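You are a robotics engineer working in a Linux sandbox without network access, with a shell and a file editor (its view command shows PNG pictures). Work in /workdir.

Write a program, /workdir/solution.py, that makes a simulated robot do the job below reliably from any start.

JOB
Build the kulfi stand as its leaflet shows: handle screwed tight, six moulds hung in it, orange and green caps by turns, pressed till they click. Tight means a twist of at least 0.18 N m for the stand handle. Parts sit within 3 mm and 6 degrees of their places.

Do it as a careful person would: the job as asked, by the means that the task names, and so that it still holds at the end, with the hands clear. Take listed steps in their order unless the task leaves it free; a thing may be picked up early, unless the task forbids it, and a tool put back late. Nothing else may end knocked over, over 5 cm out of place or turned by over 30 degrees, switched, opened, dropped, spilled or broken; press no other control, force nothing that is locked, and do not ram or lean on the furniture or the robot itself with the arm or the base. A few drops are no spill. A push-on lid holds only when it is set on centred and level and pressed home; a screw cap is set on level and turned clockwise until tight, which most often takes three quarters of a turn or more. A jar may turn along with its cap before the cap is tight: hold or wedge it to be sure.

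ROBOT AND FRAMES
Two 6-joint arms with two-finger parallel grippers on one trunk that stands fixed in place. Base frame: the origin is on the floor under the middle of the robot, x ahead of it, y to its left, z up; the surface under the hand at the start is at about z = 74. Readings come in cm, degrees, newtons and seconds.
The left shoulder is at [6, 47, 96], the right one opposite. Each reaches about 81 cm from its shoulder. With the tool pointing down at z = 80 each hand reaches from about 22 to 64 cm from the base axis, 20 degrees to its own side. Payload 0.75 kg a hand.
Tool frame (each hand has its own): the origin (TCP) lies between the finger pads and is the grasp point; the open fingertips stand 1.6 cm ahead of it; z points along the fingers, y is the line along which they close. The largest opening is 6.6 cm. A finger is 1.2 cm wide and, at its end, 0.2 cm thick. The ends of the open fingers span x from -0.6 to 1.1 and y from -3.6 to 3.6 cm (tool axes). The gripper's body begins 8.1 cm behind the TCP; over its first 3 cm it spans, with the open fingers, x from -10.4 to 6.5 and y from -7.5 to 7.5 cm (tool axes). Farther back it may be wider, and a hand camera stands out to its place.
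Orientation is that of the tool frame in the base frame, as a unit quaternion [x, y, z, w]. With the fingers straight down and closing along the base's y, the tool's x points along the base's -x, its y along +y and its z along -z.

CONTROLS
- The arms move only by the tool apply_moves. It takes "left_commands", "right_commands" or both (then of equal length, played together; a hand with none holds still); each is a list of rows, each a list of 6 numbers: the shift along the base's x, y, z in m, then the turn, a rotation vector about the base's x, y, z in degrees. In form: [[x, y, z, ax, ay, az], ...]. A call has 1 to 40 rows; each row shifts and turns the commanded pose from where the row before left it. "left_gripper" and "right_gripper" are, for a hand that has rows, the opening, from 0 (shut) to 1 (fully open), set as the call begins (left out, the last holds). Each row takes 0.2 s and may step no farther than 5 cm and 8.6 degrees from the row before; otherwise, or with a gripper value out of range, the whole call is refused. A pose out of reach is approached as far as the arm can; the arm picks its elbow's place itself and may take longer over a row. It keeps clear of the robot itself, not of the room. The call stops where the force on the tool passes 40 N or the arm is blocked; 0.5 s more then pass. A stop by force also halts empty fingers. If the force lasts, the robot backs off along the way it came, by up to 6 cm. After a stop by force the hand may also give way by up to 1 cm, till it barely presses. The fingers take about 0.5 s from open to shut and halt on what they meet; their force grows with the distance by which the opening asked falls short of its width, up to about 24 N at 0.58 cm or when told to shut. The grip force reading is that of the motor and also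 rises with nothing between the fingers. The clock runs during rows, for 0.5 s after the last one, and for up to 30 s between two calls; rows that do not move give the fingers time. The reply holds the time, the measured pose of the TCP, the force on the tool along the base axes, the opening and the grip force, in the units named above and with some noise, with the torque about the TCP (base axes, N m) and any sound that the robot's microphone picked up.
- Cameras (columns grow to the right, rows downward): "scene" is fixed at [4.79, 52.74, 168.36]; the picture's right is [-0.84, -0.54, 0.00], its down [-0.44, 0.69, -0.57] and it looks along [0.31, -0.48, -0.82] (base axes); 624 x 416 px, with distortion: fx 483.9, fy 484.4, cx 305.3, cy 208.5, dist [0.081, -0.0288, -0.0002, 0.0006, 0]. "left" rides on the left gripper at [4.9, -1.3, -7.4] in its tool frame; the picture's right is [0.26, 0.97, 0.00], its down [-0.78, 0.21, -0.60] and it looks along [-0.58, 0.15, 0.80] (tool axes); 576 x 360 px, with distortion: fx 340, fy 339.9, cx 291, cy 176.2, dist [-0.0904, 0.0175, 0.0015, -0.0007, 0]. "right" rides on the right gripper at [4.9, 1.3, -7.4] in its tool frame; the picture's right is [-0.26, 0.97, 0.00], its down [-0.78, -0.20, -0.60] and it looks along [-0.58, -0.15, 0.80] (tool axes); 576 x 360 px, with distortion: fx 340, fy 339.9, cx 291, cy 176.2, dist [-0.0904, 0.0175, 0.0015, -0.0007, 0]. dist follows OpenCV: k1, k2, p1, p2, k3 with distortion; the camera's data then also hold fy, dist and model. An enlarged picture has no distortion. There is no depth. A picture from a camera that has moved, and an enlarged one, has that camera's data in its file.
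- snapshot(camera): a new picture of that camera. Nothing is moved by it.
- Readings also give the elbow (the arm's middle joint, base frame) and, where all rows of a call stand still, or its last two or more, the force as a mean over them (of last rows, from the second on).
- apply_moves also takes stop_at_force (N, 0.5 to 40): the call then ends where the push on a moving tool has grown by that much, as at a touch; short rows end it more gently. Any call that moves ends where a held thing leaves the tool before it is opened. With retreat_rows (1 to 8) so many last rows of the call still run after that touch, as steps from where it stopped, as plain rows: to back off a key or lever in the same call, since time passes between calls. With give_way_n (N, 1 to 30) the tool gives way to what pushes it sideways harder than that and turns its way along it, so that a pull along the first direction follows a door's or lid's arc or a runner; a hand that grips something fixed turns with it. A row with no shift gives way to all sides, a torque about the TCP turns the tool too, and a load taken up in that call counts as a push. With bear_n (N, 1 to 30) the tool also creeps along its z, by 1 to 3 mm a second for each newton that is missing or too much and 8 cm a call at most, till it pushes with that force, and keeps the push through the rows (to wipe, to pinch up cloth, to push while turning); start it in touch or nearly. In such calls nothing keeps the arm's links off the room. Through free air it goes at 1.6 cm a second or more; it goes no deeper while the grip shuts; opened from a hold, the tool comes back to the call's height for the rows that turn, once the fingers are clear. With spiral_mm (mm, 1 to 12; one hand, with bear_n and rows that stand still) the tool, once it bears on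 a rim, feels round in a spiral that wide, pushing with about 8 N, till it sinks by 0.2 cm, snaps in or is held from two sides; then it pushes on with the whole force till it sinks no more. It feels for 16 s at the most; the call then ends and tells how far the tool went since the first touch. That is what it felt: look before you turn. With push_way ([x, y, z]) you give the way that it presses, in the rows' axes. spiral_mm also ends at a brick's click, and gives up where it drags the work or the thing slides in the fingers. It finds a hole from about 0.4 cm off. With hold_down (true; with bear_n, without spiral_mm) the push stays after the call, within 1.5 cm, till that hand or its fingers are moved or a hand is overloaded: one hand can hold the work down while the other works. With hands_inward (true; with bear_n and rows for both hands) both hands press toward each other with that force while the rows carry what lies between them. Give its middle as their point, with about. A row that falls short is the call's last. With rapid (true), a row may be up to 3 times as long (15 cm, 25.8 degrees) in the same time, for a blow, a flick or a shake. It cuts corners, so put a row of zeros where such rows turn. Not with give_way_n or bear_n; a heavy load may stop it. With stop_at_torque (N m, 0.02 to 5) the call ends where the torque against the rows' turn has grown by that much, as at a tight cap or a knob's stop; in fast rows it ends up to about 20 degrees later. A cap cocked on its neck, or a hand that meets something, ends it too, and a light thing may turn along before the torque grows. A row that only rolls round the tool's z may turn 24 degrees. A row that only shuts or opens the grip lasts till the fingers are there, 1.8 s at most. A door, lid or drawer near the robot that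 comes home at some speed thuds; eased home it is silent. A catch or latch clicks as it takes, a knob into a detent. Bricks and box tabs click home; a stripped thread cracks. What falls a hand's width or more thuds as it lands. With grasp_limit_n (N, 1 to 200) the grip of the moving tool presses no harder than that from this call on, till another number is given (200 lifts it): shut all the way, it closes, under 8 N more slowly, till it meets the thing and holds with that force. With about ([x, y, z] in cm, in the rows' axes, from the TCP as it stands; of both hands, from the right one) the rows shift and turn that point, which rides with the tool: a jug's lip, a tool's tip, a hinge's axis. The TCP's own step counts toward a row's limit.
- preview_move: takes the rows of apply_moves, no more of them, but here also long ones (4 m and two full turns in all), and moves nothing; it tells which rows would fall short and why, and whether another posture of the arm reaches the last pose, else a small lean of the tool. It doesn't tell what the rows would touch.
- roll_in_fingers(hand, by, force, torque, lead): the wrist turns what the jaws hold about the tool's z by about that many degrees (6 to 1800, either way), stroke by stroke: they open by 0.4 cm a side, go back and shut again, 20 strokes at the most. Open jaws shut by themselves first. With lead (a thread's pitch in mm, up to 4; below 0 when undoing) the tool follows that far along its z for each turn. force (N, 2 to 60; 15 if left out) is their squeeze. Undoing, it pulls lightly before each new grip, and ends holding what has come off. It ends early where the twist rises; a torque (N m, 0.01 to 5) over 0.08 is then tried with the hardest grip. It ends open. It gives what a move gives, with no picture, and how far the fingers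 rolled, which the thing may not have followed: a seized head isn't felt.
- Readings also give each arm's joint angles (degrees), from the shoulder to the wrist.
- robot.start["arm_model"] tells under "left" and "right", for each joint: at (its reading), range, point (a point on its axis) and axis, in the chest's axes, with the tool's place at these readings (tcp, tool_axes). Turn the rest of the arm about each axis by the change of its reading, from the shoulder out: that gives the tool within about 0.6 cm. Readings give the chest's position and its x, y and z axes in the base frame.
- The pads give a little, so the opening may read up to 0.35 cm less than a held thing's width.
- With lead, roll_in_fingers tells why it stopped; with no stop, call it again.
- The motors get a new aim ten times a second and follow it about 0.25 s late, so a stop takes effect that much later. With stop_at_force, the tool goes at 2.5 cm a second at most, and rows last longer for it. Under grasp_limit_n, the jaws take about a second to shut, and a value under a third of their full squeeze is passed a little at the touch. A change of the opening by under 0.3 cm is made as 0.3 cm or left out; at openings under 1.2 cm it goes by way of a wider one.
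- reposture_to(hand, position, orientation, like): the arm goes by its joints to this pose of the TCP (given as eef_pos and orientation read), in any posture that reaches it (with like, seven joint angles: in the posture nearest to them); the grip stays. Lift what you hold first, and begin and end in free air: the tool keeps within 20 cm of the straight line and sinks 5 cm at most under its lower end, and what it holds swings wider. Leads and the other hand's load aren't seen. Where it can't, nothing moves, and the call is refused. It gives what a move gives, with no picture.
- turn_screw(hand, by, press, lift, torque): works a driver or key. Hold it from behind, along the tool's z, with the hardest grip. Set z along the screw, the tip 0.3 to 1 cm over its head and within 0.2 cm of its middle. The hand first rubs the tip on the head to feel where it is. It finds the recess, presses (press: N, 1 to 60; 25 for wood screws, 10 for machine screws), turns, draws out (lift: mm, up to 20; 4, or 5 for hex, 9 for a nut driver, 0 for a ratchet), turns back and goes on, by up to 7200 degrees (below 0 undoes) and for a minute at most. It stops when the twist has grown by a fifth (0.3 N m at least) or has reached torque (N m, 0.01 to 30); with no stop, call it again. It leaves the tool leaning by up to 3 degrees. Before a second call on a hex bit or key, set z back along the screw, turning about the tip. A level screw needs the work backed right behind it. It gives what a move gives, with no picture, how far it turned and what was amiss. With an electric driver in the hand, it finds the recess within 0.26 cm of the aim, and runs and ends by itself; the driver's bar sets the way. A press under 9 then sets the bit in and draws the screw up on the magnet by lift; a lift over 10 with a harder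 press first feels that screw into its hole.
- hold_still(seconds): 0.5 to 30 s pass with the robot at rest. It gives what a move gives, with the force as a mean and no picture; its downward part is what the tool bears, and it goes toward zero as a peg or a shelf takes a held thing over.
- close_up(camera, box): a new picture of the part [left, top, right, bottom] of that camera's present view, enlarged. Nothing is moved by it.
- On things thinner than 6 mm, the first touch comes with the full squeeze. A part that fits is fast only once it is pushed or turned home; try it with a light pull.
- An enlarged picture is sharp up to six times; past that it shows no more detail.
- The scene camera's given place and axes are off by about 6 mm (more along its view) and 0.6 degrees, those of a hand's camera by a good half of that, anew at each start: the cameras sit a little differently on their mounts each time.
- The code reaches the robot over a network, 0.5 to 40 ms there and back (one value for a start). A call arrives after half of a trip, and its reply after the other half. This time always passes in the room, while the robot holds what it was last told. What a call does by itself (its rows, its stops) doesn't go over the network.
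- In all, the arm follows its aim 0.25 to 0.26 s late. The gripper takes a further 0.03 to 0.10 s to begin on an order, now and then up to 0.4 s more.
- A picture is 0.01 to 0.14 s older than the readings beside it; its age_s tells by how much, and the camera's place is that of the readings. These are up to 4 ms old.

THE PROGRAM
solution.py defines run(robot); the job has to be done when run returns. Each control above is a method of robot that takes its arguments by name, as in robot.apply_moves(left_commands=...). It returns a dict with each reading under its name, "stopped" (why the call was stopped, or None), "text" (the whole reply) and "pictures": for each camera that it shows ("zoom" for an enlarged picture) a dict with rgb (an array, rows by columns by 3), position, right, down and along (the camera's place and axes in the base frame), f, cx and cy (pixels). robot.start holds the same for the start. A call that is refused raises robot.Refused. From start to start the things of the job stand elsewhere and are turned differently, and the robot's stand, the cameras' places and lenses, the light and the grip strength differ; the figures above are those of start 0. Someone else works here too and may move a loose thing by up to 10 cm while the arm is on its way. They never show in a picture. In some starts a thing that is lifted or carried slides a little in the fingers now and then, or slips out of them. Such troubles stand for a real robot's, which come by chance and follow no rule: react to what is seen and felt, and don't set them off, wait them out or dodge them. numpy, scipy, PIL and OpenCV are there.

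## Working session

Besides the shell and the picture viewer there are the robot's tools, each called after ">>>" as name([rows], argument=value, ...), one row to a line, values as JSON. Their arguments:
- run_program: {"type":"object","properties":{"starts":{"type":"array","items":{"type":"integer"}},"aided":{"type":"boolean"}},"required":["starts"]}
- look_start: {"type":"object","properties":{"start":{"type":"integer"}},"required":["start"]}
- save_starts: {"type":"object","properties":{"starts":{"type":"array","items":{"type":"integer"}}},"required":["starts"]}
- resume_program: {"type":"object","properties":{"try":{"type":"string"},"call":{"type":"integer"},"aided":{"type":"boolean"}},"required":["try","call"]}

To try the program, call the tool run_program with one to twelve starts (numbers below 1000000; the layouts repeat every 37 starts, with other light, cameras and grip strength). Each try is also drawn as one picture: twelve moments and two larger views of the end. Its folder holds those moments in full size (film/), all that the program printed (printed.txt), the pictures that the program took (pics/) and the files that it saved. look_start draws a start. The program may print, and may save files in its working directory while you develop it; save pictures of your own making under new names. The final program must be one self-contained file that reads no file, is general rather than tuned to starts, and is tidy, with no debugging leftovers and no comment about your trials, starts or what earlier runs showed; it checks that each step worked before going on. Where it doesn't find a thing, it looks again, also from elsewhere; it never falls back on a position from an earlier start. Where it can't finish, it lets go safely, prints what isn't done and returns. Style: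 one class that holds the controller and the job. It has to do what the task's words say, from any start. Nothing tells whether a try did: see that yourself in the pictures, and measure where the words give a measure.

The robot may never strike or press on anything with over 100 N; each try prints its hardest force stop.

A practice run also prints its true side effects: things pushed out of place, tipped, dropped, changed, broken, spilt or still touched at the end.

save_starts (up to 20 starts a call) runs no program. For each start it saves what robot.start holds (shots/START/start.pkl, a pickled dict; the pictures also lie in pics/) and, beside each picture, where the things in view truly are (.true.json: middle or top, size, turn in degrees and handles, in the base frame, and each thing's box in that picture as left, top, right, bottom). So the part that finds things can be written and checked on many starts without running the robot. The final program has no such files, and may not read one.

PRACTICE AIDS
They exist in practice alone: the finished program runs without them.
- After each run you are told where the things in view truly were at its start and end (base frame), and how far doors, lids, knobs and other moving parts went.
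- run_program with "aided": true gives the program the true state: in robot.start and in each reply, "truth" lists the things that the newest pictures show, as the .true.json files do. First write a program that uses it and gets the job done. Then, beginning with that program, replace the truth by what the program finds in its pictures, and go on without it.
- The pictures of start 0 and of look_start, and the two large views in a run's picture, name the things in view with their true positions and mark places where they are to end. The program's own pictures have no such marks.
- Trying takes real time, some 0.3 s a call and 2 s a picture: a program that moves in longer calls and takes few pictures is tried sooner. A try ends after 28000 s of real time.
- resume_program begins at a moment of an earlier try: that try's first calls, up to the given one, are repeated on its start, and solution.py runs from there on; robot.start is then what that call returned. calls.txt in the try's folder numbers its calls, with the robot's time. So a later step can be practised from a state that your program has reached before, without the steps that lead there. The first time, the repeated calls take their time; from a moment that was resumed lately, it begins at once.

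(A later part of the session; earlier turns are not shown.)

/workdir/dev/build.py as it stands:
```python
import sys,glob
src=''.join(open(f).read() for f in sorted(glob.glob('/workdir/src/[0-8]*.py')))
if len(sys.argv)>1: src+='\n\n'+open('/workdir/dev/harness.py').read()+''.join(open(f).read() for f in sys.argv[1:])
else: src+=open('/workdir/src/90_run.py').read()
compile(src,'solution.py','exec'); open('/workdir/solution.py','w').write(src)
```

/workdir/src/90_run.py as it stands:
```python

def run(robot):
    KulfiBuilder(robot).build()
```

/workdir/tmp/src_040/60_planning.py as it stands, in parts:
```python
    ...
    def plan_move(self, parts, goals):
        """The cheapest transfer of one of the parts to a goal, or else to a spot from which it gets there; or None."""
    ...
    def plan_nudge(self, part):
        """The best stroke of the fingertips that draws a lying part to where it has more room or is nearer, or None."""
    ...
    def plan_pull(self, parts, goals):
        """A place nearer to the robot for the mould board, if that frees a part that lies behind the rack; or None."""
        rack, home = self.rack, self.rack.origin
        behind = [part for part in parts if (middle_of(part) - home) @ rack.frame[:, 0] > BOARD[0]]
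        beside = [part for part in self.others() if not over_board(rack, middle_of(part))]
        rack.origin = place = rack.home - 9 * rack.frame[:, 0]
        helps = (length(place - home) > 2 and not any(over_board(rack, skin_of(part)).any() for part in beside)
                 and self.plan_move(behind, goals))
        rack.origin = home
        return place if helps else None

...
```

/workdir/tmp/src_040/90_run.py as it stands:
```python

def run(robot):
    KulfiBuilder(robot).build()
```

```bash
cd /workdir && cat > tmp/e.py <<'E'
import sys; sys.path.insert(0,'dev'); from ed import *
sub('src/60_planning.py',"rack.origin = place = rack.home - 9 * rack.frame[:, 0]","rack.origin = place = rack.home - 11 * rack.frame[:, 0]")
sub('src/60_planning.py',"                 and self.plan_move(behind, goals))","                 and (any(self.plan_nudge(part) for part in behind) or self.plan_move(behind, goals)))")
E
python3 tmp/e.py; cat src/10_geometry.py
```

```text
"""Builds the kulfi stand with two arms and their hand cameras.

The arms first calibrate themselves from overlapping pictures of the table. Every part is then
found by matching its outline in several pictures, and looked at again before it is taken, in the
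hand, and once it is in place. Lengths are in cm and angles in degrees, in the calibrated base frame.
"""
from collections import Counter
from functools import lru_cache, partial
from itertools import groupby, islice, product
from types import SimpleNamespace as Record

import cv2
import numpy as np
from scipy import ndimage
from scipy.linalg import block_diag
from scipy.sparse import coo_matrix
from scipy.sparse.csgraph import connected_components, dijkstra
from scipy.spatial import ConvexHull, KDTree
from scipy.spatial.transform import Rotation

# ---------------------------------------------------------------- geometry

X, Y, UP = np.eye(3)


def unit(v):
    return v / np.maximum(length(v), 1e-12)[..., None]


def length(v):
    return np.sqrt(np.einsum('...i,...i', v, v))


def turn(vector):
    """Rotation matrix of a rotation vector."""
    return Rotation.from_rotvec(np.array(vector, float), degrees=True).as_matrix()


def turn_of(matrix):
    """Rotation vector of a rotation matrix."""
    return Rotation.from_matrix(matrix).as_rotvec(degrees=True)


def turns_between(frames):
    """Rotation vectors that lead from each frame to the next."""
    return turn_of(frames[1:] @ np.swapaxes(frames[:-1], 1, 2))


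def spin(axis, angle):
    """Rotation matrices about the coordinate axis 0, 1 or 2."""
    angle = np.radians(angle)
    i, j = (axis + 1) % 3, (axis + 2) % 3
    matrix = np.zeros(np.shape(angle) + (3, 3))
    matrix[..., axis, axis] = 1
    matrix[..., i, i] = matrix[..., j, j] = np.cos(angle)
    matrix[..., j, i], matrix[..., i, j] = np.sin(angle), -np.sin(angle)
    return matrix


def angle_between(a, b):
    a, b = unit(a), unit(b)
    return np.degrees(2 * np.arctan2(length(a - b), length(a + b)))


def swing(a, b):
    """The shortest rotation that takes direction a to direction b."""
    return turn(unit(np.cross(a, b)) * angle_between(a, b))


def frame_along(axis):
    """A frame whose z is the given axis."""
    return swing(UP, axis) if axis[2] > -0.999 else swing(-UP, axis) @ spin(0, 180)


def bearing(v):
    return np.degrees(np.arctan2(v[..., 1], v[..., 0]))


def heading(angle):
    return spin(2, angle)[..., 0]


def box(xs, ys, zs):
    return np.array(list(product(xs, ys, zs)), float)


def hull(points):
    """A convex body: its corners, and its faces as rows (normal, offset)."""
    shell = ConvexHull(points)
    return Record(corners=shell.points[shell.vertices], faces=np.unique(shell.equations.round(4), axis=0))


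def placed(body, origin, frame):
    normals = body.faces[:, :3] @ frame.T
    return Record(corners=body.corners @ frame.T + origin, faces=np.c_[normals, body.faces[:, 3] - normals @ origin])


def distance_to(body, points):
    """Signed distance of points from a convex body; near its corners it reads short."""
    return (body.faces[:, :3] @ points.T + body.faces[:, 3:]).max(0)


def skin_of_bodies(bodies):
    """Points that fill convex bodies coarsely."""
    shares = np.array([0, 0.25, 0.5])[:, None, None, None]
    return np.concatenate([(shares * b.corners[:, None] + (1 - shares) * b.corners).reshape(-1, 3) for b in bodies])


def hidden(points, eye, bodies, margin=0.0):
    """Which points lie behind or in one of the bodies, seen from the eye."""
    covered = np.zeros(len(points), bool)
    for body in bodies:
        near = (body.faces[:, :3] @ eye + body.faces[:, 3] - margin)[:, None]
        far = body.faces[:, :3] @ points.T + body.faces[:, 3:] - margin
        if ((near[:, 0] > 0) & (far.min(1, initial=1) > 0)).any():
            continue
        crossing = near / np.where(near == far, 1e-9, near - far)
        enter = np.where(far <= near, crossing, 0).max(0, initial=0)
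        leave = np.where(far > near, crossing, 1).min(0, initial=1)
        covered |= enter < leave
    return covered


def circle(centre, axis, radius, count):
    """Points on a circle, and its tangents there."""
    frame = frame_along(axis)
    angles = np.arange(count) * 360 / count
    return centre + radius * heading(angles) @ frame.T, heading(angles + 90) @ frame.T


def segment(start, end, step):
    """Points on a straight line, and its tangents there."""
    count = max(2, int(length(end - start) / step))
    share = (np.arange(count)[:, None] + 0.5) / count
    return start + share * (end - start), np.tile(unit(end - start), (count, 1))


def cheapest_chain(costs):
    """The cheapest way from place 0 to place 1 with up to three grasps, given the cost of each grasp at each place.

    Gives its cost and its (place, grasp) pairs.
    """
    outward, onward = costs[:2, None] + costs
    there, on = outward.min(1), onward.min(1)
    there[:2], on[:2] = (0, np.inf), (np.inf, 0)
    before, after = there[:, None] + costs, on[:, None] + costs
    grasp = (before.min(0) + after.min(0)).argmin()
    start, end = before[:, grasp].argmin(), after[:, grasp].argmin()
    first, last = outward[start].argmin(), onward[end].argmin()
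    chain = [(0, first), (start, first)] * int(start > 1) + [(start, grasp), (end, grasp)]
    chain += [(end, last), (1, last)] * int(end > 1)
    return before[start, grasp] + after[end, grasp], chain


def joined(curves):
    return tuple(np.concatenate(column) for column in zip(*curves))


# ---------------------------------------------------------------- the robot

UPPER_ARM, FOREARM, HAND = np.hypot(30, 6), 30.0, 20.0
ELBOW_OFFSET = np.degrees(np.arctan2(6, 30))
JOINT_LOW = np.array([-60, -66, 18, -120, 14, -170.0])    # clear of limits, full stretch and a straight wrist
JOINT_HIGH = np.array([120, 69.3, 168, 120, 122, 170.0])
HOME = np.array([-5.0, -25, 100, 0, 100, 0])
FULL_GAP = 6.6
PLATFORM = hull(box((-20, 17), (-65, 65), (70, 82)))
FOREARM_BODY = hull(box((-4, 4), (-4, 4), (-3, FOREARM + 3)))
FINGER_SECTIONS = ((1.6, -0.2, 0.85, 0.25), (0, -0.75, 1.15, 0.95), (-2.5, -1.85, 1.9, 2.25),
                   (-5, -2.7, 2.8, 2.7), (-6, -2.8, 2.8, 3.1), (-7.8, -2.4, 2.4, 3.0))    # z, x from, x to, thickness
FINGERTIP = np.array([0.3, 0, 1.6])
CALIBRATION_SPREAD = np.r_[1, 2, 2, 4, 4, 4, [1] * 3, [0.4] * 6]    # joint zeros, shoulder, camera shift and turn


def shoulder(side):
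    return np.array([6, -47.0 * side, 96])


def forward(side, q):
    """TCP, tool frame, elbow and wrist at joint angles q; side is -1 for the left arm and 1 for the right."""
    q = np.moveaxis(np.asarray(q, float), -1, 0)
    base = spin(2, side * q[0])
    elbow = shoulder(side) + UPPER_ARM * (base @ spin(1, q[1] + ELBOW_OFFSET))[..., 2]
    forearm = base @ spin(1, q[1] + q[2])
    wrist = elbow + FOREARM * forearm[..., 2]
    frame = forearm @ spin(2, side * q[3]) @ spin(1, q[4]) @ spin(2, side * q[5])
    return wrist + HAND * frame[..., 2], frame, elbow, wrist


def inverse(side, tcp, frame):
    """Joint angles for tool poses; a pose out of reach comes out with a straight elbow."""
    wrist = tcp - HAND * frame[..., 2] - shoulder(side)
    reach = length(wrist)
    slope = angle_between(wrist, UP)

    def corner(near, far):
        return np.degrees(np.arccos(np.clip((near ** 2 + reach ** 2 - far ** 2) / (2 * near * reach), -1, 1)))

    upper, lower = slope - corner(UPPER_ARM, FOREARM), slope + corner(FOREARM, UPPER_ARM)
    rest = np.swapaxes(spin(2, bearing(wrist)) @ spin(1, lower), -1, -2) @ frame
    return np.stack([side * bearing(wrist), upper - ELBOW_OFFSET, lower - upper + ELBOW_OFFSET,
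                     side * bearing(rest[..., 2]), angle_between(rest[..., 2], UP),
                     side * bearing(rest[..., 2, :] * [-1, 1, 0])], -1)


def joint_room(q):
    """Degrees left to the nearest joint limit."""
    return np.minimum(q - JOINT_LOW, JOINT_HIGH - q).min(-1)


def joint_play(q, weight=0.0):
    """The edges of the band in which each joint's reading trails its command, with a weight in the hand."""
    tcp, _, elbow, wrist = forward(1, q)
    lever = length((0.75 * wrist + 0.25 * tcp - shoulder(1))[:2])
    torques = weight / 100 * np.array([0, length((tcp - shoulder(1))[:2]), length((tcp - elbow)[:2]), 0, 0, 0])
    middle = np.array([0, 0.034 * lever - 0.25, 0.42, 0, 0, 0]) + [0, 0.35, 0.22, 0, 0, 0] * torques
    half = np.array([0.15, 0.3 + 0.015 * lever, 0.35, 0.2, 0.22, 0.2]) + 0.1 * np.maximum(torques, 0)
    return middle + [-half, half]


def lens_place(side):
    return np.array([4.9, 1.3 * side, -7.4])


@lru_cache(None)
def gripper(side, gap_mm):
    """The gripper as convex bodies in the tool frame, the two fingers first."""
    half = gap_mm / 20
    fingers = [[(x, way * y, z) for z, left, right, thickness in FINGER_SECTIONS
                for x in (left, right) for y in (half, half + thickness)] for way in (1, -1)]
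    rail = box((-2.2, 2.2), (-7.6, 7.6), (-8, -10.5))
    camera = box((2, 6.5), (1.3 * side - 2, 1.3 * side + 2), (-7.9, -11))
    bracket = np.r_[box((-10.6, -6), (-3.2, 3.2), (-8.3, -13)), box((-12, -2), (-3.2, 3.2), (-11, -15))]
    wrist = box((-3.2, 3.2), (-3.8, 3.8), (-10, -23))
    return [hull(points) for points in (*fingers, rail, camera, bracket, wrist)]


def base_room(side, q):
    """How far the hand stays from the robot's platform and from the arm's own column."""
    tcp, frame = forward(side, q)[:2]
    points = np.concatenate([body.corners for body in gripper(side, 50)]) @ frame.T + tcp
    platform = np.maximum(points[:, 0] - 19, points[:, 2] - 83.7)
    column = np.maximum(length((points - shoulder(side))[:, :2]) - 12, points[:, 2] - 102)
    return min(platform.min(), column.min())


def aimed_camera(side, target, distance, azimuth, lean, roll, rise=0.2):
    """Tool pose whose camera sees the target from a distance, leaning from straight down towards an azimuth."""
    ray = unit(np.array([-0.58, -0.15 * side, 0.8]) + rise * np.array([0.78, 0.2 * side, 0.6]))
    frame = spin(2, azimuth) @ spin(1, -np.asarray(lean)) @ spin(2, roll) @ spin(1, 180) @ swing(ray, UP)
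    return target - frame @ ray * np.asarray(distance)[..., None] - frame @ lens_place(side), frame
```

```bash
cd /workdir && cat src/50_controller.py; python3 dev/build.py; python3 dev/lint.py
```

```text
# ---------------------------------------------------------------- controller and job

SURVEY = (    # point looked at (x, y to the arm's own side), distance, azimuth to the middle, lean, roll
    ((58, 36), 44, 15, 40, 20), ((56, 4), 42, 45, 42, 0), ((54, 34), 48, -5, 30, -40), ((45, 30), 41, 55, 15, 30),
    ((50, 22), 45, 25, 30, -70), ((50, 12), 48, 55, 30, -40), ((38, 44), 46, 35, 10, -60), ((30, 40), 48, 45, 15, -40),
    ((54, 16), 40, 72, 45, 0), ((44, 8), 46, 40, 20, 25), ((34, 4), 46, 60, 15, 50), ((54, 22), 40, -22, 45, 0),
    ((52, 22), 45, 25, 30, 70), ((44, 38), 46, 35, 15, 80), ((52, 44), 48, -40, 0, 70))
PARTS = {'foot': 1, 'disc': 1, 'orange cap': 3, 'green cap': 3, 'handle': 1, 'sleeve': 1, 'mould': 6}
SURE = {'foot': 0.62, 'disc': 0.42, 'handle': 0.45, 'sleeve': 0.55, 'mould': 0.44, **dict.fromkeys(CAPS, 0.55)}
FALLS = ((fallen_poses, 0), (rest_poses, 1.6), (rest_poses, 6), (rest_poses, 7.2))    # also on a cap, the rack, the disc
LEAST_ROOM = {False: 0.12, True: -0.05}    # for the hand at a grasp, usually and in an awkward corner
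WEIGHTS = {'foot': 3.0, 'disc': 3.0, 'mould': 1.0}    # newtons that the hand bears; the foot is only slid
LYING_TILTS = {'sleeve': 90, 'handle': 86.5, 'mould': 79, **dict.fromkeys(CAPS, 90)}
HANG = 5.6    # how far a mould's tip hangs below the top of its hole
DETOUR_COST, MOST_COST = 3.0, {False: 20.0, True: 28.0}
PECKS = np.r_[np.zeros((3, 3)), 0.15 * heading(np.array([0.0, 120, 240, 60, 180, 300]))]
ENTRY = ((1.1, 0.68), (1.5, 0.85))    # depths to which a part is lowered over a tip, and how far it may stay above
TIGHT, STROKE = 0.18, 145
ROD_SEATS = {'sleeve': 1.2, 'disc': 7.0, 'handle': 9.0}
THREAD = 0.5
CAP_DEPTH, HARDEST_PRESS = 1.2, 33
LIFTS = {'mould': 7.5, 'sleeve': 11, 'disc': 5.5}    # what takes a part out of its hole or off the rod


class KulfiBuilder:
    """Drives both arms, keeps a model of what is on the table, and does the job."""

    def __init__(self, robot):
        self.robot = robot
        self.arms = [Record(name=name, side=side, errors=np.zeros(15), held=None, hold=None, trim=np.zeros((2, 6)))
                     for name, side in (('left', -1), ('right', 1))]
        self.left, self.right = self.arms
        self.note(robot.start)
        for arm in self.arms:
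            arm.aim, arm.grip, arm.astray = arm.q.copy(), arm.gap, True
        self.parts, self.views, self.lenses = [], [], {}
        self.rack = self.cap_board = self.table_edge = None
        self.scenery, self.leaflet = np.zeros((0, 3)), []
        self.chance = np.random.default_rng(0)
        self.said, self.heard, self.tight = '', '', False
        self.failures, self.searches_left = 0, 36

    # ------------------------------------------------------------ readings and calibrated poses

    def note(self, reply):
        self.reply = reply
        for arm in self.arms:
            frame = Rotation.from_quat(reply[arm.name + '_orientation']).as_matrix()
            arm.q = inverse(arm.side, np.array(reply[arm.name + '_eef_pos'], float), frame)
            joints = np.delete(reply[arm.name + '_joint angles'], 2)
            if abs(arm.q - joints).max() > 3:
                arm.q = joints
            arm.gap = reply[arm.name + '_finger_gap']
            arm.force, arm.torque = (np.array(reply[arm.name + name]) for name in ('_contact_force', '_ft_torque'))

    def call(self, control, **arguments):
        reply = getattr(self.robot, control)(**arguments)
        if 'left_eef_pos' in reply:
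            self.note(reply)
        self.said = reply['text']
        self.heard += str(reply.get('heard', ''))
        for arm in self.arms if reply['stopped'] else ():    # a stop resets the commands of both arms
            arm.aim, arm.astray = arm.q.copy(), True
        return reply

    def other(self, arm):
        return self.right if arm is self.left else self.left

    def links(self, arm, q=None):
        """True TCP, tool frame, elbow and wrist at the present or given readings."""
        tcp, frame, elbow, wrist = forward(arm.side, (arm.q if q is None else q) + arm.errors[:6])
        return tcp + arm.errors[6:9], frame, elbow + arm.errors[6:9], wrist + arm.errors[6:9]

    def tool(self, arm, q=None):
        return self.links(arm, q)[:2]

    def load(self, arm):
        """Where the part is that a hand holds."""
        return carried(arm.hold, *self.tool(arm))

    def joints_for(self, arm, tcp, frame):
        return inverse(arm.side, tcp - arm.errors[6:9], frame) - arm.errors[:6]

    def arm_bodies(self, arm):
        """Gripper and forearm as convex bodies where they are now."""
        tcp, frame, elbow, wrist = self.links(arm)
        return ([placed(body, tcp, frame) for body in gripper(arm.side, round(arm.gap * 10))]
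                + [placed(FOREARM_BODY, elbow, frame_along(unit(wrist - elbow)))])

    # ------------------------------------------------------------ moving

    def follow(self, arm, path, speed=1.0, grip=None, touching=False, settle=0, push=0.0, **options):
        """Runs through joint waypoints, leading each joint by its play. False if the robot stopped early."""
        weight = (WEIGHTS.get(arm.held.kind, 0) if arm.held else 0) - push
        edges = joint_play(arm.q, weight) + arm.trim
        slack = (arm.q - arm.aim - edges[0]) / (edges[1] - edges[0])
        if touching or abs(path[-1] - arm.q).max() > 8:
            slack = np.clip(slack, 0, 1)
        aims, last, run = [arm.aim], arm.q, np.zeros(6)
        for q in path:
            step = q - last
            run = np.where(step * run >= 0, run + step, step)
            slack = np.clip(slack - step / 0.25, np.minimum(slack, 0), np.maximum(slack, 1))
            edges = joint_play(q, weight) + arm.trim
            aims.append(q - edges[0] - slack * (edges[1] - edges[0]))
            last = q
        if not self.command(arm, aims, speed, grip, settle, **options):
            return False
        if not touching and weight < 2 and not arm.astray:
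            miss = np.clip(arm.trim + arm.q - last, -0.5, 0.5) - arm.trim
            arm.trim += 0.5 * miss * [(run > 0.4) & (slack <= 0), (run < -0.4) & (slack >= 1)]
            arm.trim[1] = np.maximum(arm.trim[1], arm.trim[0] - 0.8 * np.ptp(joint_play(last), axis=0))
        return True

    def command(self, arm, aims, speed=1.0, grip=None, settle=0, **options):
        """Sends joint commands as rows of tool steps. False if the robot stopped early or can't follow them."""
        tcps, frames = forward(arm.side, np.array(aims))[:2]
        angles = np.maximum(length(turns_between(frames)), abs(np.diff(aims, axis=0))[:, 5])
        counts = np.maximum(length(np.diff(tcps, axis=0)) / 4.3, angles / 8.0) / speed
        aims = np.concatenate([aims[:1], *(np.linspace(a, b, int(count) + 2)[1:]
                                           for a, b, count in zip(aims, aims[1:], counts)), *[aims[-1:]] * settle])
        tcps, frames = forward(arm.side, aims)[:2]
        rows = np.c_[np.diff(tcps, axis=0) / 100, turns_between(frames)]
        if grip is not None:
            arm.grip = grip
            options[arm.name + '_gripper'] = float(np.clip(grip / FULL_GAP, 0, 1))
        for first in range(0, len(rows), 40):
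            batch = {arm.name + '_commands': rows[first:first + 40].tolist()}
            if rows.any() and 'fall short' in self.call('preview_move', **batch)['text']:
                return False
            reply = self.call('apply_moves', **batch, **options)
            if reply['stopped']:
                return False
            arm.aim = aims[min(first + 40, len(rows))]
            if 'out of reach' in reply['text'] or abs(arm.q - arm.aim).max() > 15:
                arm.aim, arm.astray = arm.q - joint_play(arm.q).mean(0), True
                self.reposture(arm, arm.aim)
                return False
        return True

    def sweep(self, arm, start, end, speed=1.0):
        """Waypoints of an even joint move that starts and ends gently."""
        tcps, frames = self.tool(arm, np.linspace(start, end, 9))
        rows = max(length(np.diff(tcps, axis=0)).sum() / 4.0, length(turns_between(frames)).sum() / 7.5) / speed
        count = int(rows) + 2
        pace = np.minimum(np.minimum(np.arange(count), np.arange(count)[::-1]) + 0.5, 1)
        return start + (np.cumsum(pace) / pace.sum())[:, None] * (end - start)

    def reposture(self, arm, q):
        """Goes to joint angles by the robot's own planner, after which the commanded pose is known exactly."""
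        tcp, frame = forward(arm.side, q)[:2]
        try:
            reply = self.call('reposture_to', hand=arm.name, position=list(tcp), like=list(np.insert(q, 2, 0)),
                              orientation=list(Rotation.from_matrix(frame).as_quat()))
        except self.robot.Refused:
            return False
        if not reply['stopped']:
            arm.aim, arm.astray = q, False
        return not reply['stopped']

    # ------------------------------------------------------------ pictures and calibration

    def picture(self, arm, zoom=None):
        """A picture of a hand's camera, or of a box in it, with the camera's calibrated pose."""
        if zoom is None:
            shot = self.call('snapshot', camera=arm.name)['pictures'][arm.name]
        else:
            shot = self.call('close_up', camera=arm.name, box=[int(side) for side in zoom])['pictures']['zoom']
        frame = Rotation.from_matrix(np.c_[shot['right'], shot['down'], shot['along']]).as_matrix()
        view = Record(rgb=shot['rgb'], side=arm.side, q=arm.q, read_pose=(np.array(shot['position'], float), frame),
                      focal=np.array([shot['f'], shot.get('fy', shot['f'])]), centre=np.array([shot['cx'], shot['cy']]),
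                      distortion=np.array(shot.get('dist', np.zeros(5)), float),
                      postures=[(each.q, each.gap) for each in self.arms])
        return self.register(view)

    def register(self, view):
        """Sets a view's camera pose, and the robot's bodies in it, by the present calibration."""
        view.eye, view.frame = camera_pose(view.side, self.arms[view.side > 0].errors, view.q, *view.read_pose)
        view.robot = [PLATFORM]
        for arm, (q, gap) in zip(self.arms, view.postures):
            bodies = self.arm_bodies(Record(side=arm.side, errors=arm.errors, q=q, gap=gap))
            view.robot += bodies[:2] if arm.side == view.side else bodies
        if view.distortion.any():
            tcp, frame = self.tool(self.arms[view.side > 0], view.q)
            self.lenses[view.side] = Record(**{**vars(view), 'eye': (view.eye - tcp) @ frame, 'frame': frame.T @ view.frame})
        return view

    def survey(self):
        """Pictures of the table from many wrist postures; both arms end at home."""
        for arm in sorted(self.arms, key=lambda each: abs(self.tool(each)[0][1])):
            if not self.reposture(arm, HOME):
                self.follow(arm, self.sweep(arm, arm.q, HOME))
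            self.command(arm, [arm.aim] * 2, grip=FULL_GAP)
        for arm in self.arms:
            for (x, y), distance, azimuth, lean, roll in SURVEY:
                pose = aimed_camera(arm.side, np.array([x, -arm.side * y, 76]), distance, arm.side * azimuth, lean,
                                    -arm.side * roll)
                if self.follow(arm, self.sweep(arm, arm.q, self.joints_for(arm, *pose)), settle=2):
                    view = self.picture(arm)
                    view.features = keypoints(view)
                    self.views.append(view)
            self.follow(arm, self.sweep(arm, arm.q, HOME))

    def calibrate(self):
        """Finds the arms' errors and the fixed things, and sets the height so that the boards lie where they do."""
        errors, _, points = bundle_adjust(self.views, np.array([arm.errors for arm in self.arms]))
        self.set_errors(errors)
        self.rack = self.find_fixture('rack', (52, 27), 20)
        self.cap_board = self.find_fixture('cap board', (50, -27), 20)
        rise = BOARD_TOP - (self.rack.origin[2] + self.cap_board.origin[2]) / 2
        errors[:, 8] += rise
        self.set_errors(errors)
        self.rack.origin[2] = self.cap_board.origin[2] = BOARD_TOP
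        self.rack.home, self.rack.place = self.rack.origin.copy(), 'fixed'
        between = (self.rack.origin + self.cap_board.origin) / 2
        self.table_edge = self.find_fixture('table edge', between - (BOARD[0] + 8) * X, 5)
        self.table_edge.origin[2] = TABLE
        self.find_scenery(points + rise * UP)

    def set_errors(self, errors):
        for arm, found in zip(self.arms, errors):
            arm.errors = found.copy()
        for view in self.views:
            self.register(view)

    def find_fixture(self, kind, centre, radius):
        views = views_of(np.array([*centre[:2], TABLE]), self.views, 12)
        guesses = search([kind], centre, radius, views[:8], 0.8)[:4]
        return max((fit(guess, views, loose_spread(guess, 0.5)) for guess in guesses), key=lambda part: part.support)

    def find_scenery(self, points):
        """Notes the napkin, and from the triangulated features the other things beside the board and the leaflet."""
        space = self.rack.origin + box(np.arange(-25, 35, 0.7), np.arange(12, 36, 0.7), np.arange(-0.4, 5, 0.7))
        napkin = space[in_cloth(space, self.views)]
        points = points[((points > [15, -200, TABLE + 1.2]) & (points < [110, 200, 112])).all(1)]
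        points = points[(length(points[:, None] - points) < 4).sum(1) >= 4]
        beside = points[((points - self.rack.origin) @ self.rack.frame[:, 1] > BOARD[1] + 3) & (points[:, 2] < 82)]
        self.scenery = np.r_[beside, napkin]
        behind = points[points[:, 0] > min(self.rack.origin[0], self.cap_board.origin[0]) + BOARD[0]]
        if len(behind) < 20:
            return
        corners = behind[np.random.default_rng(0).integers(len(behind), size=(3, 400))]
        normals = unit(np.cross(corners[1] - corners[0], corners[2] - corners[0]))
        on = (abs(behind @ normals.T - (corners[0] * normals).sum(1)) < 0.5) & (abs(normals[:, 0]) > 0.5)
        sheet = behind[on[:, on.sum(0).argmax()]]
        patch = connected_components(abs(sheet[:, 1:2] - sheet[:, 1]) < 5)[1]
        sheet = sheet[patch == np.bincount(patch).argmax()]
        centre = sheet.mean(0)
        normal = np.linalg.svd(sheet - centre, full_matrices=False)[2][2]
        frame = resting_frame(normal * np.sign(normal[0]))
        low, high = ((sheet - centre) @ frame).min(0), ((sheet - centre) @ frame).max(0)
        high[0] = (TABLE - centre[2]) / frame[2, 0]
        grid = box(np.arange(high[0], low[0] - 4, -1.2), np.arange(low[1] - 3, high[1] + 4, 1.2), (0,))
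        self.scenery = np.r_[self.scenery, grid @ frame.T + centre]
        self.leaflet = [placed(hull(box((low[0], high[0]), (low[1], high[1]), (0, 8))), centre, frame)]

undefined set()
undefined self set()
unused {'__init__'}
long [396, 799, 938, 1113, 1242, 1262, 1386, 1454, 1849, 1874, 1995, 2217, 2333] lines 2417
```

```bash
cd /workdir && for n in 396 799 938 1113 1242 1262 1386 1454 1849 1874 1995 2217 2333; do sed -n "${n}p" solution.py; done; cat dev/build.py; cat dev/ed.py
```

```text
             for height, depth, cost in GRIPS[kind] + LAST_GRIPS.get(kind, []) * awkward for lean in range(-135, 136, 5)]
    shifts = np.stack([((project(view, points + 0.01 * axis) - pixels) * across).sum(1) / 0.01 for axis in np.eye(3)], 1)
FALLS = ((fallen_poses, 0), (rest_poses, 1.6), (rest_poses, 6), (rest_poses, 7.2))    # also on a cap, the rack, the disc
            self.lenses[view.side] = Record(**{**vars(view), 'eye': (view.eye - tcp) @ frame, 'frame': frame.T @ view.frame})
        return [point_on(foot, ROD_SEATS[kind] + up) for foot in self.fitted('foot') for up in (0, 1, 2) if kind != 'foot']
        return [thing('mould', hole - HANG * UP, np.eye(3), way=np.outer([1, 3, 5, LIFTS['mould']], UP)) for hole in holes]
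        vias = [self.joints_for(arm, tcps + up * UP + back * inward, frames) for up in (3, 7, 12, 19) for back in (0, 7)]
            cost = (0.008 * angle_between(tools[:, :, 2], -UP) + 4 * tools[:, 2, 1] ** 2 + np.maximum(2 - spare / 7, 0) ** 2
        shifts = np.concatenate([np.linspace(a, b, int(length(b - a) / 0.7) + 2)[1:] for a, b in zip(corners, corners[1:])])
            guesses = [thing(guess.kind, tcp + rotation @ (guess.origin - tcp) + slide * frame[:, 2], rotation @ guess.frame)
        """Gets one of the parts into a hand, held so that it can be put at one of the goals. Gives that arm, or None."""
        found = max((fit(guess, views, spread, self.blockers(guess, part)) for guess in guesses), key=lambda f: f.support)
        bare = [mould for mould in self.fitted('mould') if all(length((cap.origin - mould.origin)[:2]) > 3 for cap in caps)]
import sys,glob
src=''.join(open(f).read() for f in sorted(glob.glob('/workdir/src/[0-8]*.py')))
if len(sys.argv)>1: src+='\n\n'+open('/workdir/dev/harness.py').read()+''.join(open(f).read() for f in sys.argv[1:])
else: src+=open('/workdir/src/90_run.py').read()
compile(src,'solution.py','exec'); open('/workdir/solution.py','w').write(src)
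def sub(f,a,b,n=1):
    f='/workdir/'+f; s=open(f).read(); assert a in s,(f,a); open(f,'w').write(s.replace(a,b) if n==0 else s.replace(a,b,n))
def method(f,name,new):
    """replace a method (or module function) by name"""
    import re
    f='/workdir/'+f; s=open(f).read()
    m=re.search(r'^( *)def %s\(.*?(?=^\n*(?:\1(?:def |@|# -----)|[^ \n])|\Z)'%name,s,re.S|re.M); assert m,name
    end=m.end(); body=s[m.start():end].rstrip('\n')+'\n'
    open(f,'w').write(s[:m.start()]+new.strip('\n')+'\n'*bool(new.strip())+s[m.start()+len(body)+(0 if new.strip() else 1):])
```

```bash
cd /workdir && sed -n 172,264p src/20_shapes.py; cat src/30_pictures.py
```

```text
def self_hidden(shape, points, eye):
    """Which points of a solid of revolution the solid itself hides; all in its own frame."""
    covered = np.zeros(len(points), bool)
    sight = eye - points
    sight[:, 2] += 1e-9
    for (r0, z0), (r1, z1) in shape.slices:
        ends = (np.array([[z0 + 0.01], [z1 - 0.01]]) - points[:, 2]) / sight[:, 2]
        first, last = np.maximum(ends.min(0), 0), np.minimum(ends.max(0), 1)
        slope = (r1 - r0) / (z1 - z0)
        radius, growth = r0 - 0.01 + slope * (points[:, 2] - z0), slope * sight[:, 2]
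        a = (sight[:, :2] ** 2).sum(1) - growth ** 2
        b = (sight[:, :2] * points[:, :2]).sum(1) - radius * growth
        c = (points[:, :2] ** 2).sum(1) - radius ** 2
        t = np.array([first, last, np.clip(-b / np.maximum(a, 1e-9), first, last)])
        covered |= (first < last) & ((a * t * t + 2 * b * t + c).min(0) < 0)
    return covered


@lru_cache(None)
def fixed_edges(kind, step):
    shape = SHAPES[kind]
    rings = [(z * UP, r) for r, z in [*shape.profile, *shape.rings]] + list(shape.holes)
    return joined([circle(centre, UP, r, int(max(8, 2 * np.pi * r / step))) for centre, r in rings]
                  + [segment(a, b, step) for a, b in shape.wires])


def outline(part, eye, step):
    """Points and tangents of the part's edges and contours that face the eye."""
    shape, eye = part.shape, (eye - part.origin) @ part.frame
    curves = [fixed_edges(part.kind, step)]
    towards = unit(eye * [1, 1, 0])
    for (r0, z0), (r1, z1) in shape.slices:
        cosine = (r0 + (r1 - r0) / (z1 - z0) * (eye[2] - z0)) / max(length(eye[:2]), 1e-6)
        if z1 - z0 > step and abs(cosine) < 1:
            for way in (1, -1):
                out = cosine * towards + way * np.sqrt(1 - cosine ** 2) * np.array([-towards[1], towards[0], 0])
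                curves.append(segment(z0 * UP + r0 * out, z1 * UP + r1 * out, step))
    points, tangents = joined(curves)
    seen = ~(self_hidden(shape, points, eye) if shape.slices else hidden(points, eye, shape.bodies, -0.05))
    points, tangents = points[seen], tangents[seen]
    if shape.recess:
        (radius, z), (mouth, level) = shape.recess
        ring, along = circle(z * UP, UP, radius, int(2 * np.pi * radius / step))
        share = (level - z) / (eye[2] - z)
        seen = (length((ring + (eye - ring) * share)[:, :2]) < mouth - 0.1) & (0 < share < 1)
        points, tangents = np.r_[points, ring[seen]], np.r_[tangents, along[seen]]
    return points @ part.frame.T + part.origin, tangents @ part.frame.T


def joint_outline(parts, eye, step):
    """The outline of parts that hide each other."""
    curves = []
    for part in parts:
        points, tangents = outline(part, eye, step)
        seen = ~hidden(points, eye, bodies_of(other for other in parts if other is not part), -0.03)
        curves.append((points[seen], tangents[seen]))
    return joined(curves)


def flipped(part):
    return thing(part.kind, top_of(part), part.frame @ spin(0, 180))


def over_edge(cap):
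    """The ways in which a cap at about that place may lean over a board's edge."""
    frames = spin(2, np.arange(0, 360, 90.0)) @ spin(1, 16 if tilt_of(cap) < 90 else 164)
    middle = middle_of(cap) * [1, 1, 0] + (BOARD_TOP + 0.6) * UP
    return [thing(cap.kind, middle - cap.shape.height / 2 * frame[:, 2], frame) for frame in frames]


def fallen_poses(kind):
    """The ways a thing may rest against something or upside down, like those of rest_poses."""
    shape = SHAPES[kind]
    return [((TABLE + BOARD_TOP) / 2 - ((shape.skin - shape.height / 2 * UP) @ spin(1, tilt)[2]).min(), tilt,
             np.arange(0, 360 if tilt < 180 else 1, 15)) for tilt in (22, 45, 67, 90, 112, 135, 157, 180)]


def rest_poses(kind):
    """The ways a thing may rest: (height of its middle, tilt, bearings to try)."""
    ground, half = (TABLE + BOARD_TOP) / 2, SHAPES[kind].height / 2
    around = np.arange(0, 360, 12)
    return {'foot': [(TABLE + half, 0, [0])],
            'disc': [(BOARD_TOP + half, 0, np.arange(0, 60, 5))],
            'sleeve': [(ground + half, 0, [0]), (ground + 1, 90, np.arange(0, 180, 12))],
            'handle': [(ground + half, 0, [0]), (ground + 1.45, 89, around)],
            'mould': [(TABLE + half, 0, [0]), (BOARD_TOP + 0.2 + half, 0, [0]),
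                      (TABLE + 1.9, 80, around), (BOARD_TOP + 1.8, 78, around)],
            'cap board': [(BOARD_TOP, 0, np.arange(-20, 21, 2))],
            'table edge': [(TABLE, 0, np.arange(-10, 11, 1))],
            'rack': [(BOARD_TOP, 0, np.arange(-20, 21, 2))]}.get(kind, [(ground + 0.2 + half, 0, [0])])


# ---------------------------------------------------------------- pictures

def project(view, points):
    local = (points - view.eye) @ view.frame
    depth = np.maximum(local[..., 2], 0.3)
    x, y = local[..., 0] / depth, local[..., 1] / depth
    k1, k2, p1, p2, _ = view.distortion
    r = np.minimum(x * x + y * y, 2)
    gain = 1 + k1 * r + k2 * r * r
    return view.centre + view.focal * np.stack([x * gain + 2 * p1 * x * y + p2 * (r + 2 * x * x),
                                                y * gain + 2 * p2 * x * y + p1 * (r + 2 * y * y)], -1)


def camera_rays(view, pixels):
    """Directions of pixels in the camera's own frame."""
    matrix = np.array([[view.focal[0], 0, view.centre[0]], [0, view.focal[1], view.centre[1]], [0, 0, 1]])
    flat = cv2.undistortPoints(np.array(pixels, float).reshape(-1, 1, 2), matrix, view.distortion)[:, 0]
    return unit(np.c_[flat, np.ones(len(flat))])


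def in_picture(view, pixels, border=3):
    rows, columns = view.rgb.shape[:2]
    return ((pixels > border) & (pixels < np.array([columns, rows]) - 1 - border)).all(-1)


def sample(image, pixels):
    pixels = np.asarray(pixels, np.float32)
    return cv2.remap(image, pixels[..., 0], pixels[..., 1], cv2.INTER_LINEAR, borderMode=cv2.BORDER_REPLICATE)


def lab_of(view):
    return cv2.GaussianBlur(cv2.cvtColor(view.rgb.astype(np.float32) / 255, cv2.COLOR_RGB2Lab), (0, 0), 0.7)


def robot_mask(view):
    """1 where the picture is free of the robot itself."""
    rows, columns = view.rgb.shape[:2]
    grid = np.stack(np.meshgrid(np.arange(2, columns, 4), np.arange(2, rows, 4)), -1)
    far = view.eye + 70 * camera_rays(view, grid) @ view.frame.T
    free = ~hidden(far, view.eye, view.robot, 0.15).reshape(grid.shape[:2])
    free = cv2.erode(free.astype(np.uint8), np.ones((3, 3)))
    return cv2.resize(free, (columns, rows), interpolation=cv2.INTER_NEAREST)


def keypoints(view):
    """Rays, descriptors and weights of a picture's SIFT features."""
    finder = cv2.SIFT_create(1500, contrastThreshold=0.01, enable_precise_upscale=True)
    found, codes = finder.detectAndCompute(cv2.cvtColor(view.rgb, cv2.COLOR_RGB2GRAY), robot_mask(view))
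    if len(found) < 2:
        return np.tile(UP, (2, 1)), np.zeros((2, 128), np.float32), np.zeros(2)
    sizes = np.array([point.size for point in found])
    return (camera_rays(view, [point.pt for point in found]), np.sqrt(codes / codes.sum(1, keepdims=True)),
            1 / (1 + (sizes / 6) ** 2))


def feature_tracks(features):
    """Features seen in three pictures or more: for each sighting its picture, track, ray and weight."""
    first = np.cumsum([0] + [len(rays) for rays, _, _ in features])
    links = [np.zeros((0, 2), int)]
    for i in range(len(features)):
        for j in range(i):
            likeness = features[i][1] @ features[j][1].T
            a, b = np.arange(len(likeness)), likeness.argmax(1)
            second, best = np.partition(likeness, -2, axis=1)[:, -2:].T
            clear = (likeness.argmax(0)[b] == a) & (1 - best < 0.6 * (1 - second))
            if clear.sum() < 15:
                continue
            a, b = a[clear], b[clear]
            here, there = features[i][0][a], features[j][0][b]
            _, agree = cv2.findEssentialMat(here[:, :2] / here[:, 2:], there[:, :2] / there[:, 2:], np.eye(3),
                                            cv2.RANSAC, 0.999, 1 / 340)
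            if agree is not None and agree.sum() >= 12:
                links.append(np.c_[a + first[i], b + first[j]][agree.ravel() > 0])
    links = np.concatenate(links)
    _, track = connected_components(coo_matrix((np.ones(len(links)), links.T), (first[-1],) * 2), directed=False)
    picture = np.repeat(np.arange(len(features)), np.diff(first))
    sightings = np.bincount(track)
    pictures = np.bincount(np.unique(track * len(features) + picture) // len(features))
    keep = ((sightings >= 3) & (pictures == sightings))[track]
    return (picture[keep], np.unique(track[keep], return_inverse=True)[1],
            np.concatenate([f[0] for f in features])[keep], np.concatenate([f[2] for f in features])[keep])


def triangulate(eyes, rays, track, weight):
    """The point of each track, and each sighting's miss in pixels and its range."""
    across = (np.eye(3) - rays[:, :, None] * rays[:, None, :]) * weight[:, None, None]
    normal = np.stack([np.bincount(track, term) for term in across.reshape(-1, 9).T], 1).reshape(-1, 3, 3)
    pull = np.stack([np.bincount(track, term) for term in np.einsum('nij,nj->in', across, eyes)], 1)
    points = np.linalg.solve(normal + 1e-10 * np.eye(3), pull[..., None])[..., 0]
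    sight = points[track] - eyes
    return points, (unit(sight) - rays) * 340, length(sight)


def camera_pose(side, errors, q, eye, frame):
    """Where a camera truly is that reads as (eye, frame), given its arm's errors."""
    read_tcp, read_tool = forward(side, q)[:2]
    tcp, tool = forward(side, q + errors[:6])[:2]
    return (tcp + errors[6:9] + tool @ (read_tool.T @ (eye - read_tcp) + errors[9:12]),
            tool @ turn(errors[12:]) @ read_tool.T @ frame)


def bundle_adjust(views, errors):
    """Both arms' errors (2 x 15) that make the pictures agree, their covariance, and the well-seen points."""
    picture, track, rays, trust = feature_tracks([view.features for view in views])
    spread = np.tile(CALIBRATION_SPREAD, 2)

    def solve(guess, weight):
        poses = [camera_pose(v.side, guess.reshape(2, -1)[int(v.side > 0)], v.q, *v.read_pose) for v in views]
        eyes, frames = (np.array(column)[picture] for column in zip(*poses))
        return triangulate(eyes, np.einsum('nij,nj->ni', frames, rays), track, weight)

    errors, weight, ranges = errors.ravel(), trust, np.full(len(track), 40.0)
    for tolerance in (20, 8, 3, 1.5, 1, 0.7, 0.6, 0.6):
        for _ in range(3):
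            _, miss, ranges = solve(errors, weight / ranges ** 2)
            ranges = np.clip(ranges, 10, 300)
            weight = trust / (1 + (length(miss) / tolerance) ** 2)
        points, miss, _ = solve(errors, weight / ranges ** 2)
        scale = np.sqrt(weight)[:, None] / tolerance
        slopes = np.stack([((solve(errors + nudge, weight / ranges ** 2)[1] - miss) * scale).ravel() / 0.01
                           for nudge in 0.01 * np.eye(len(errors))], 1)
        covariance = np.linalg.inv(slopes.T @ slopes + np.diag(spread ** -2))
        errors = errors - covariance @ (slopes.T @ (miss * scale).ravel() + errors / spread ** 2)
    good = length(miss) < 0.8
    frames = np.array([view.read_pose[1] for view in views])[picture]
    sight = np.einsum('nij,nj->ni', frames, rays) * good[:, None]
    count = np.bincount(track, good)
    parallax = 1 - length(np.stack([np.bincount(track, s) for s in sight.T], 1)) / np.maximum(count, 1)
    return errors.reshape(2, -1), covariance, points[(count >= 3) & (parallax > 0.005)]
```

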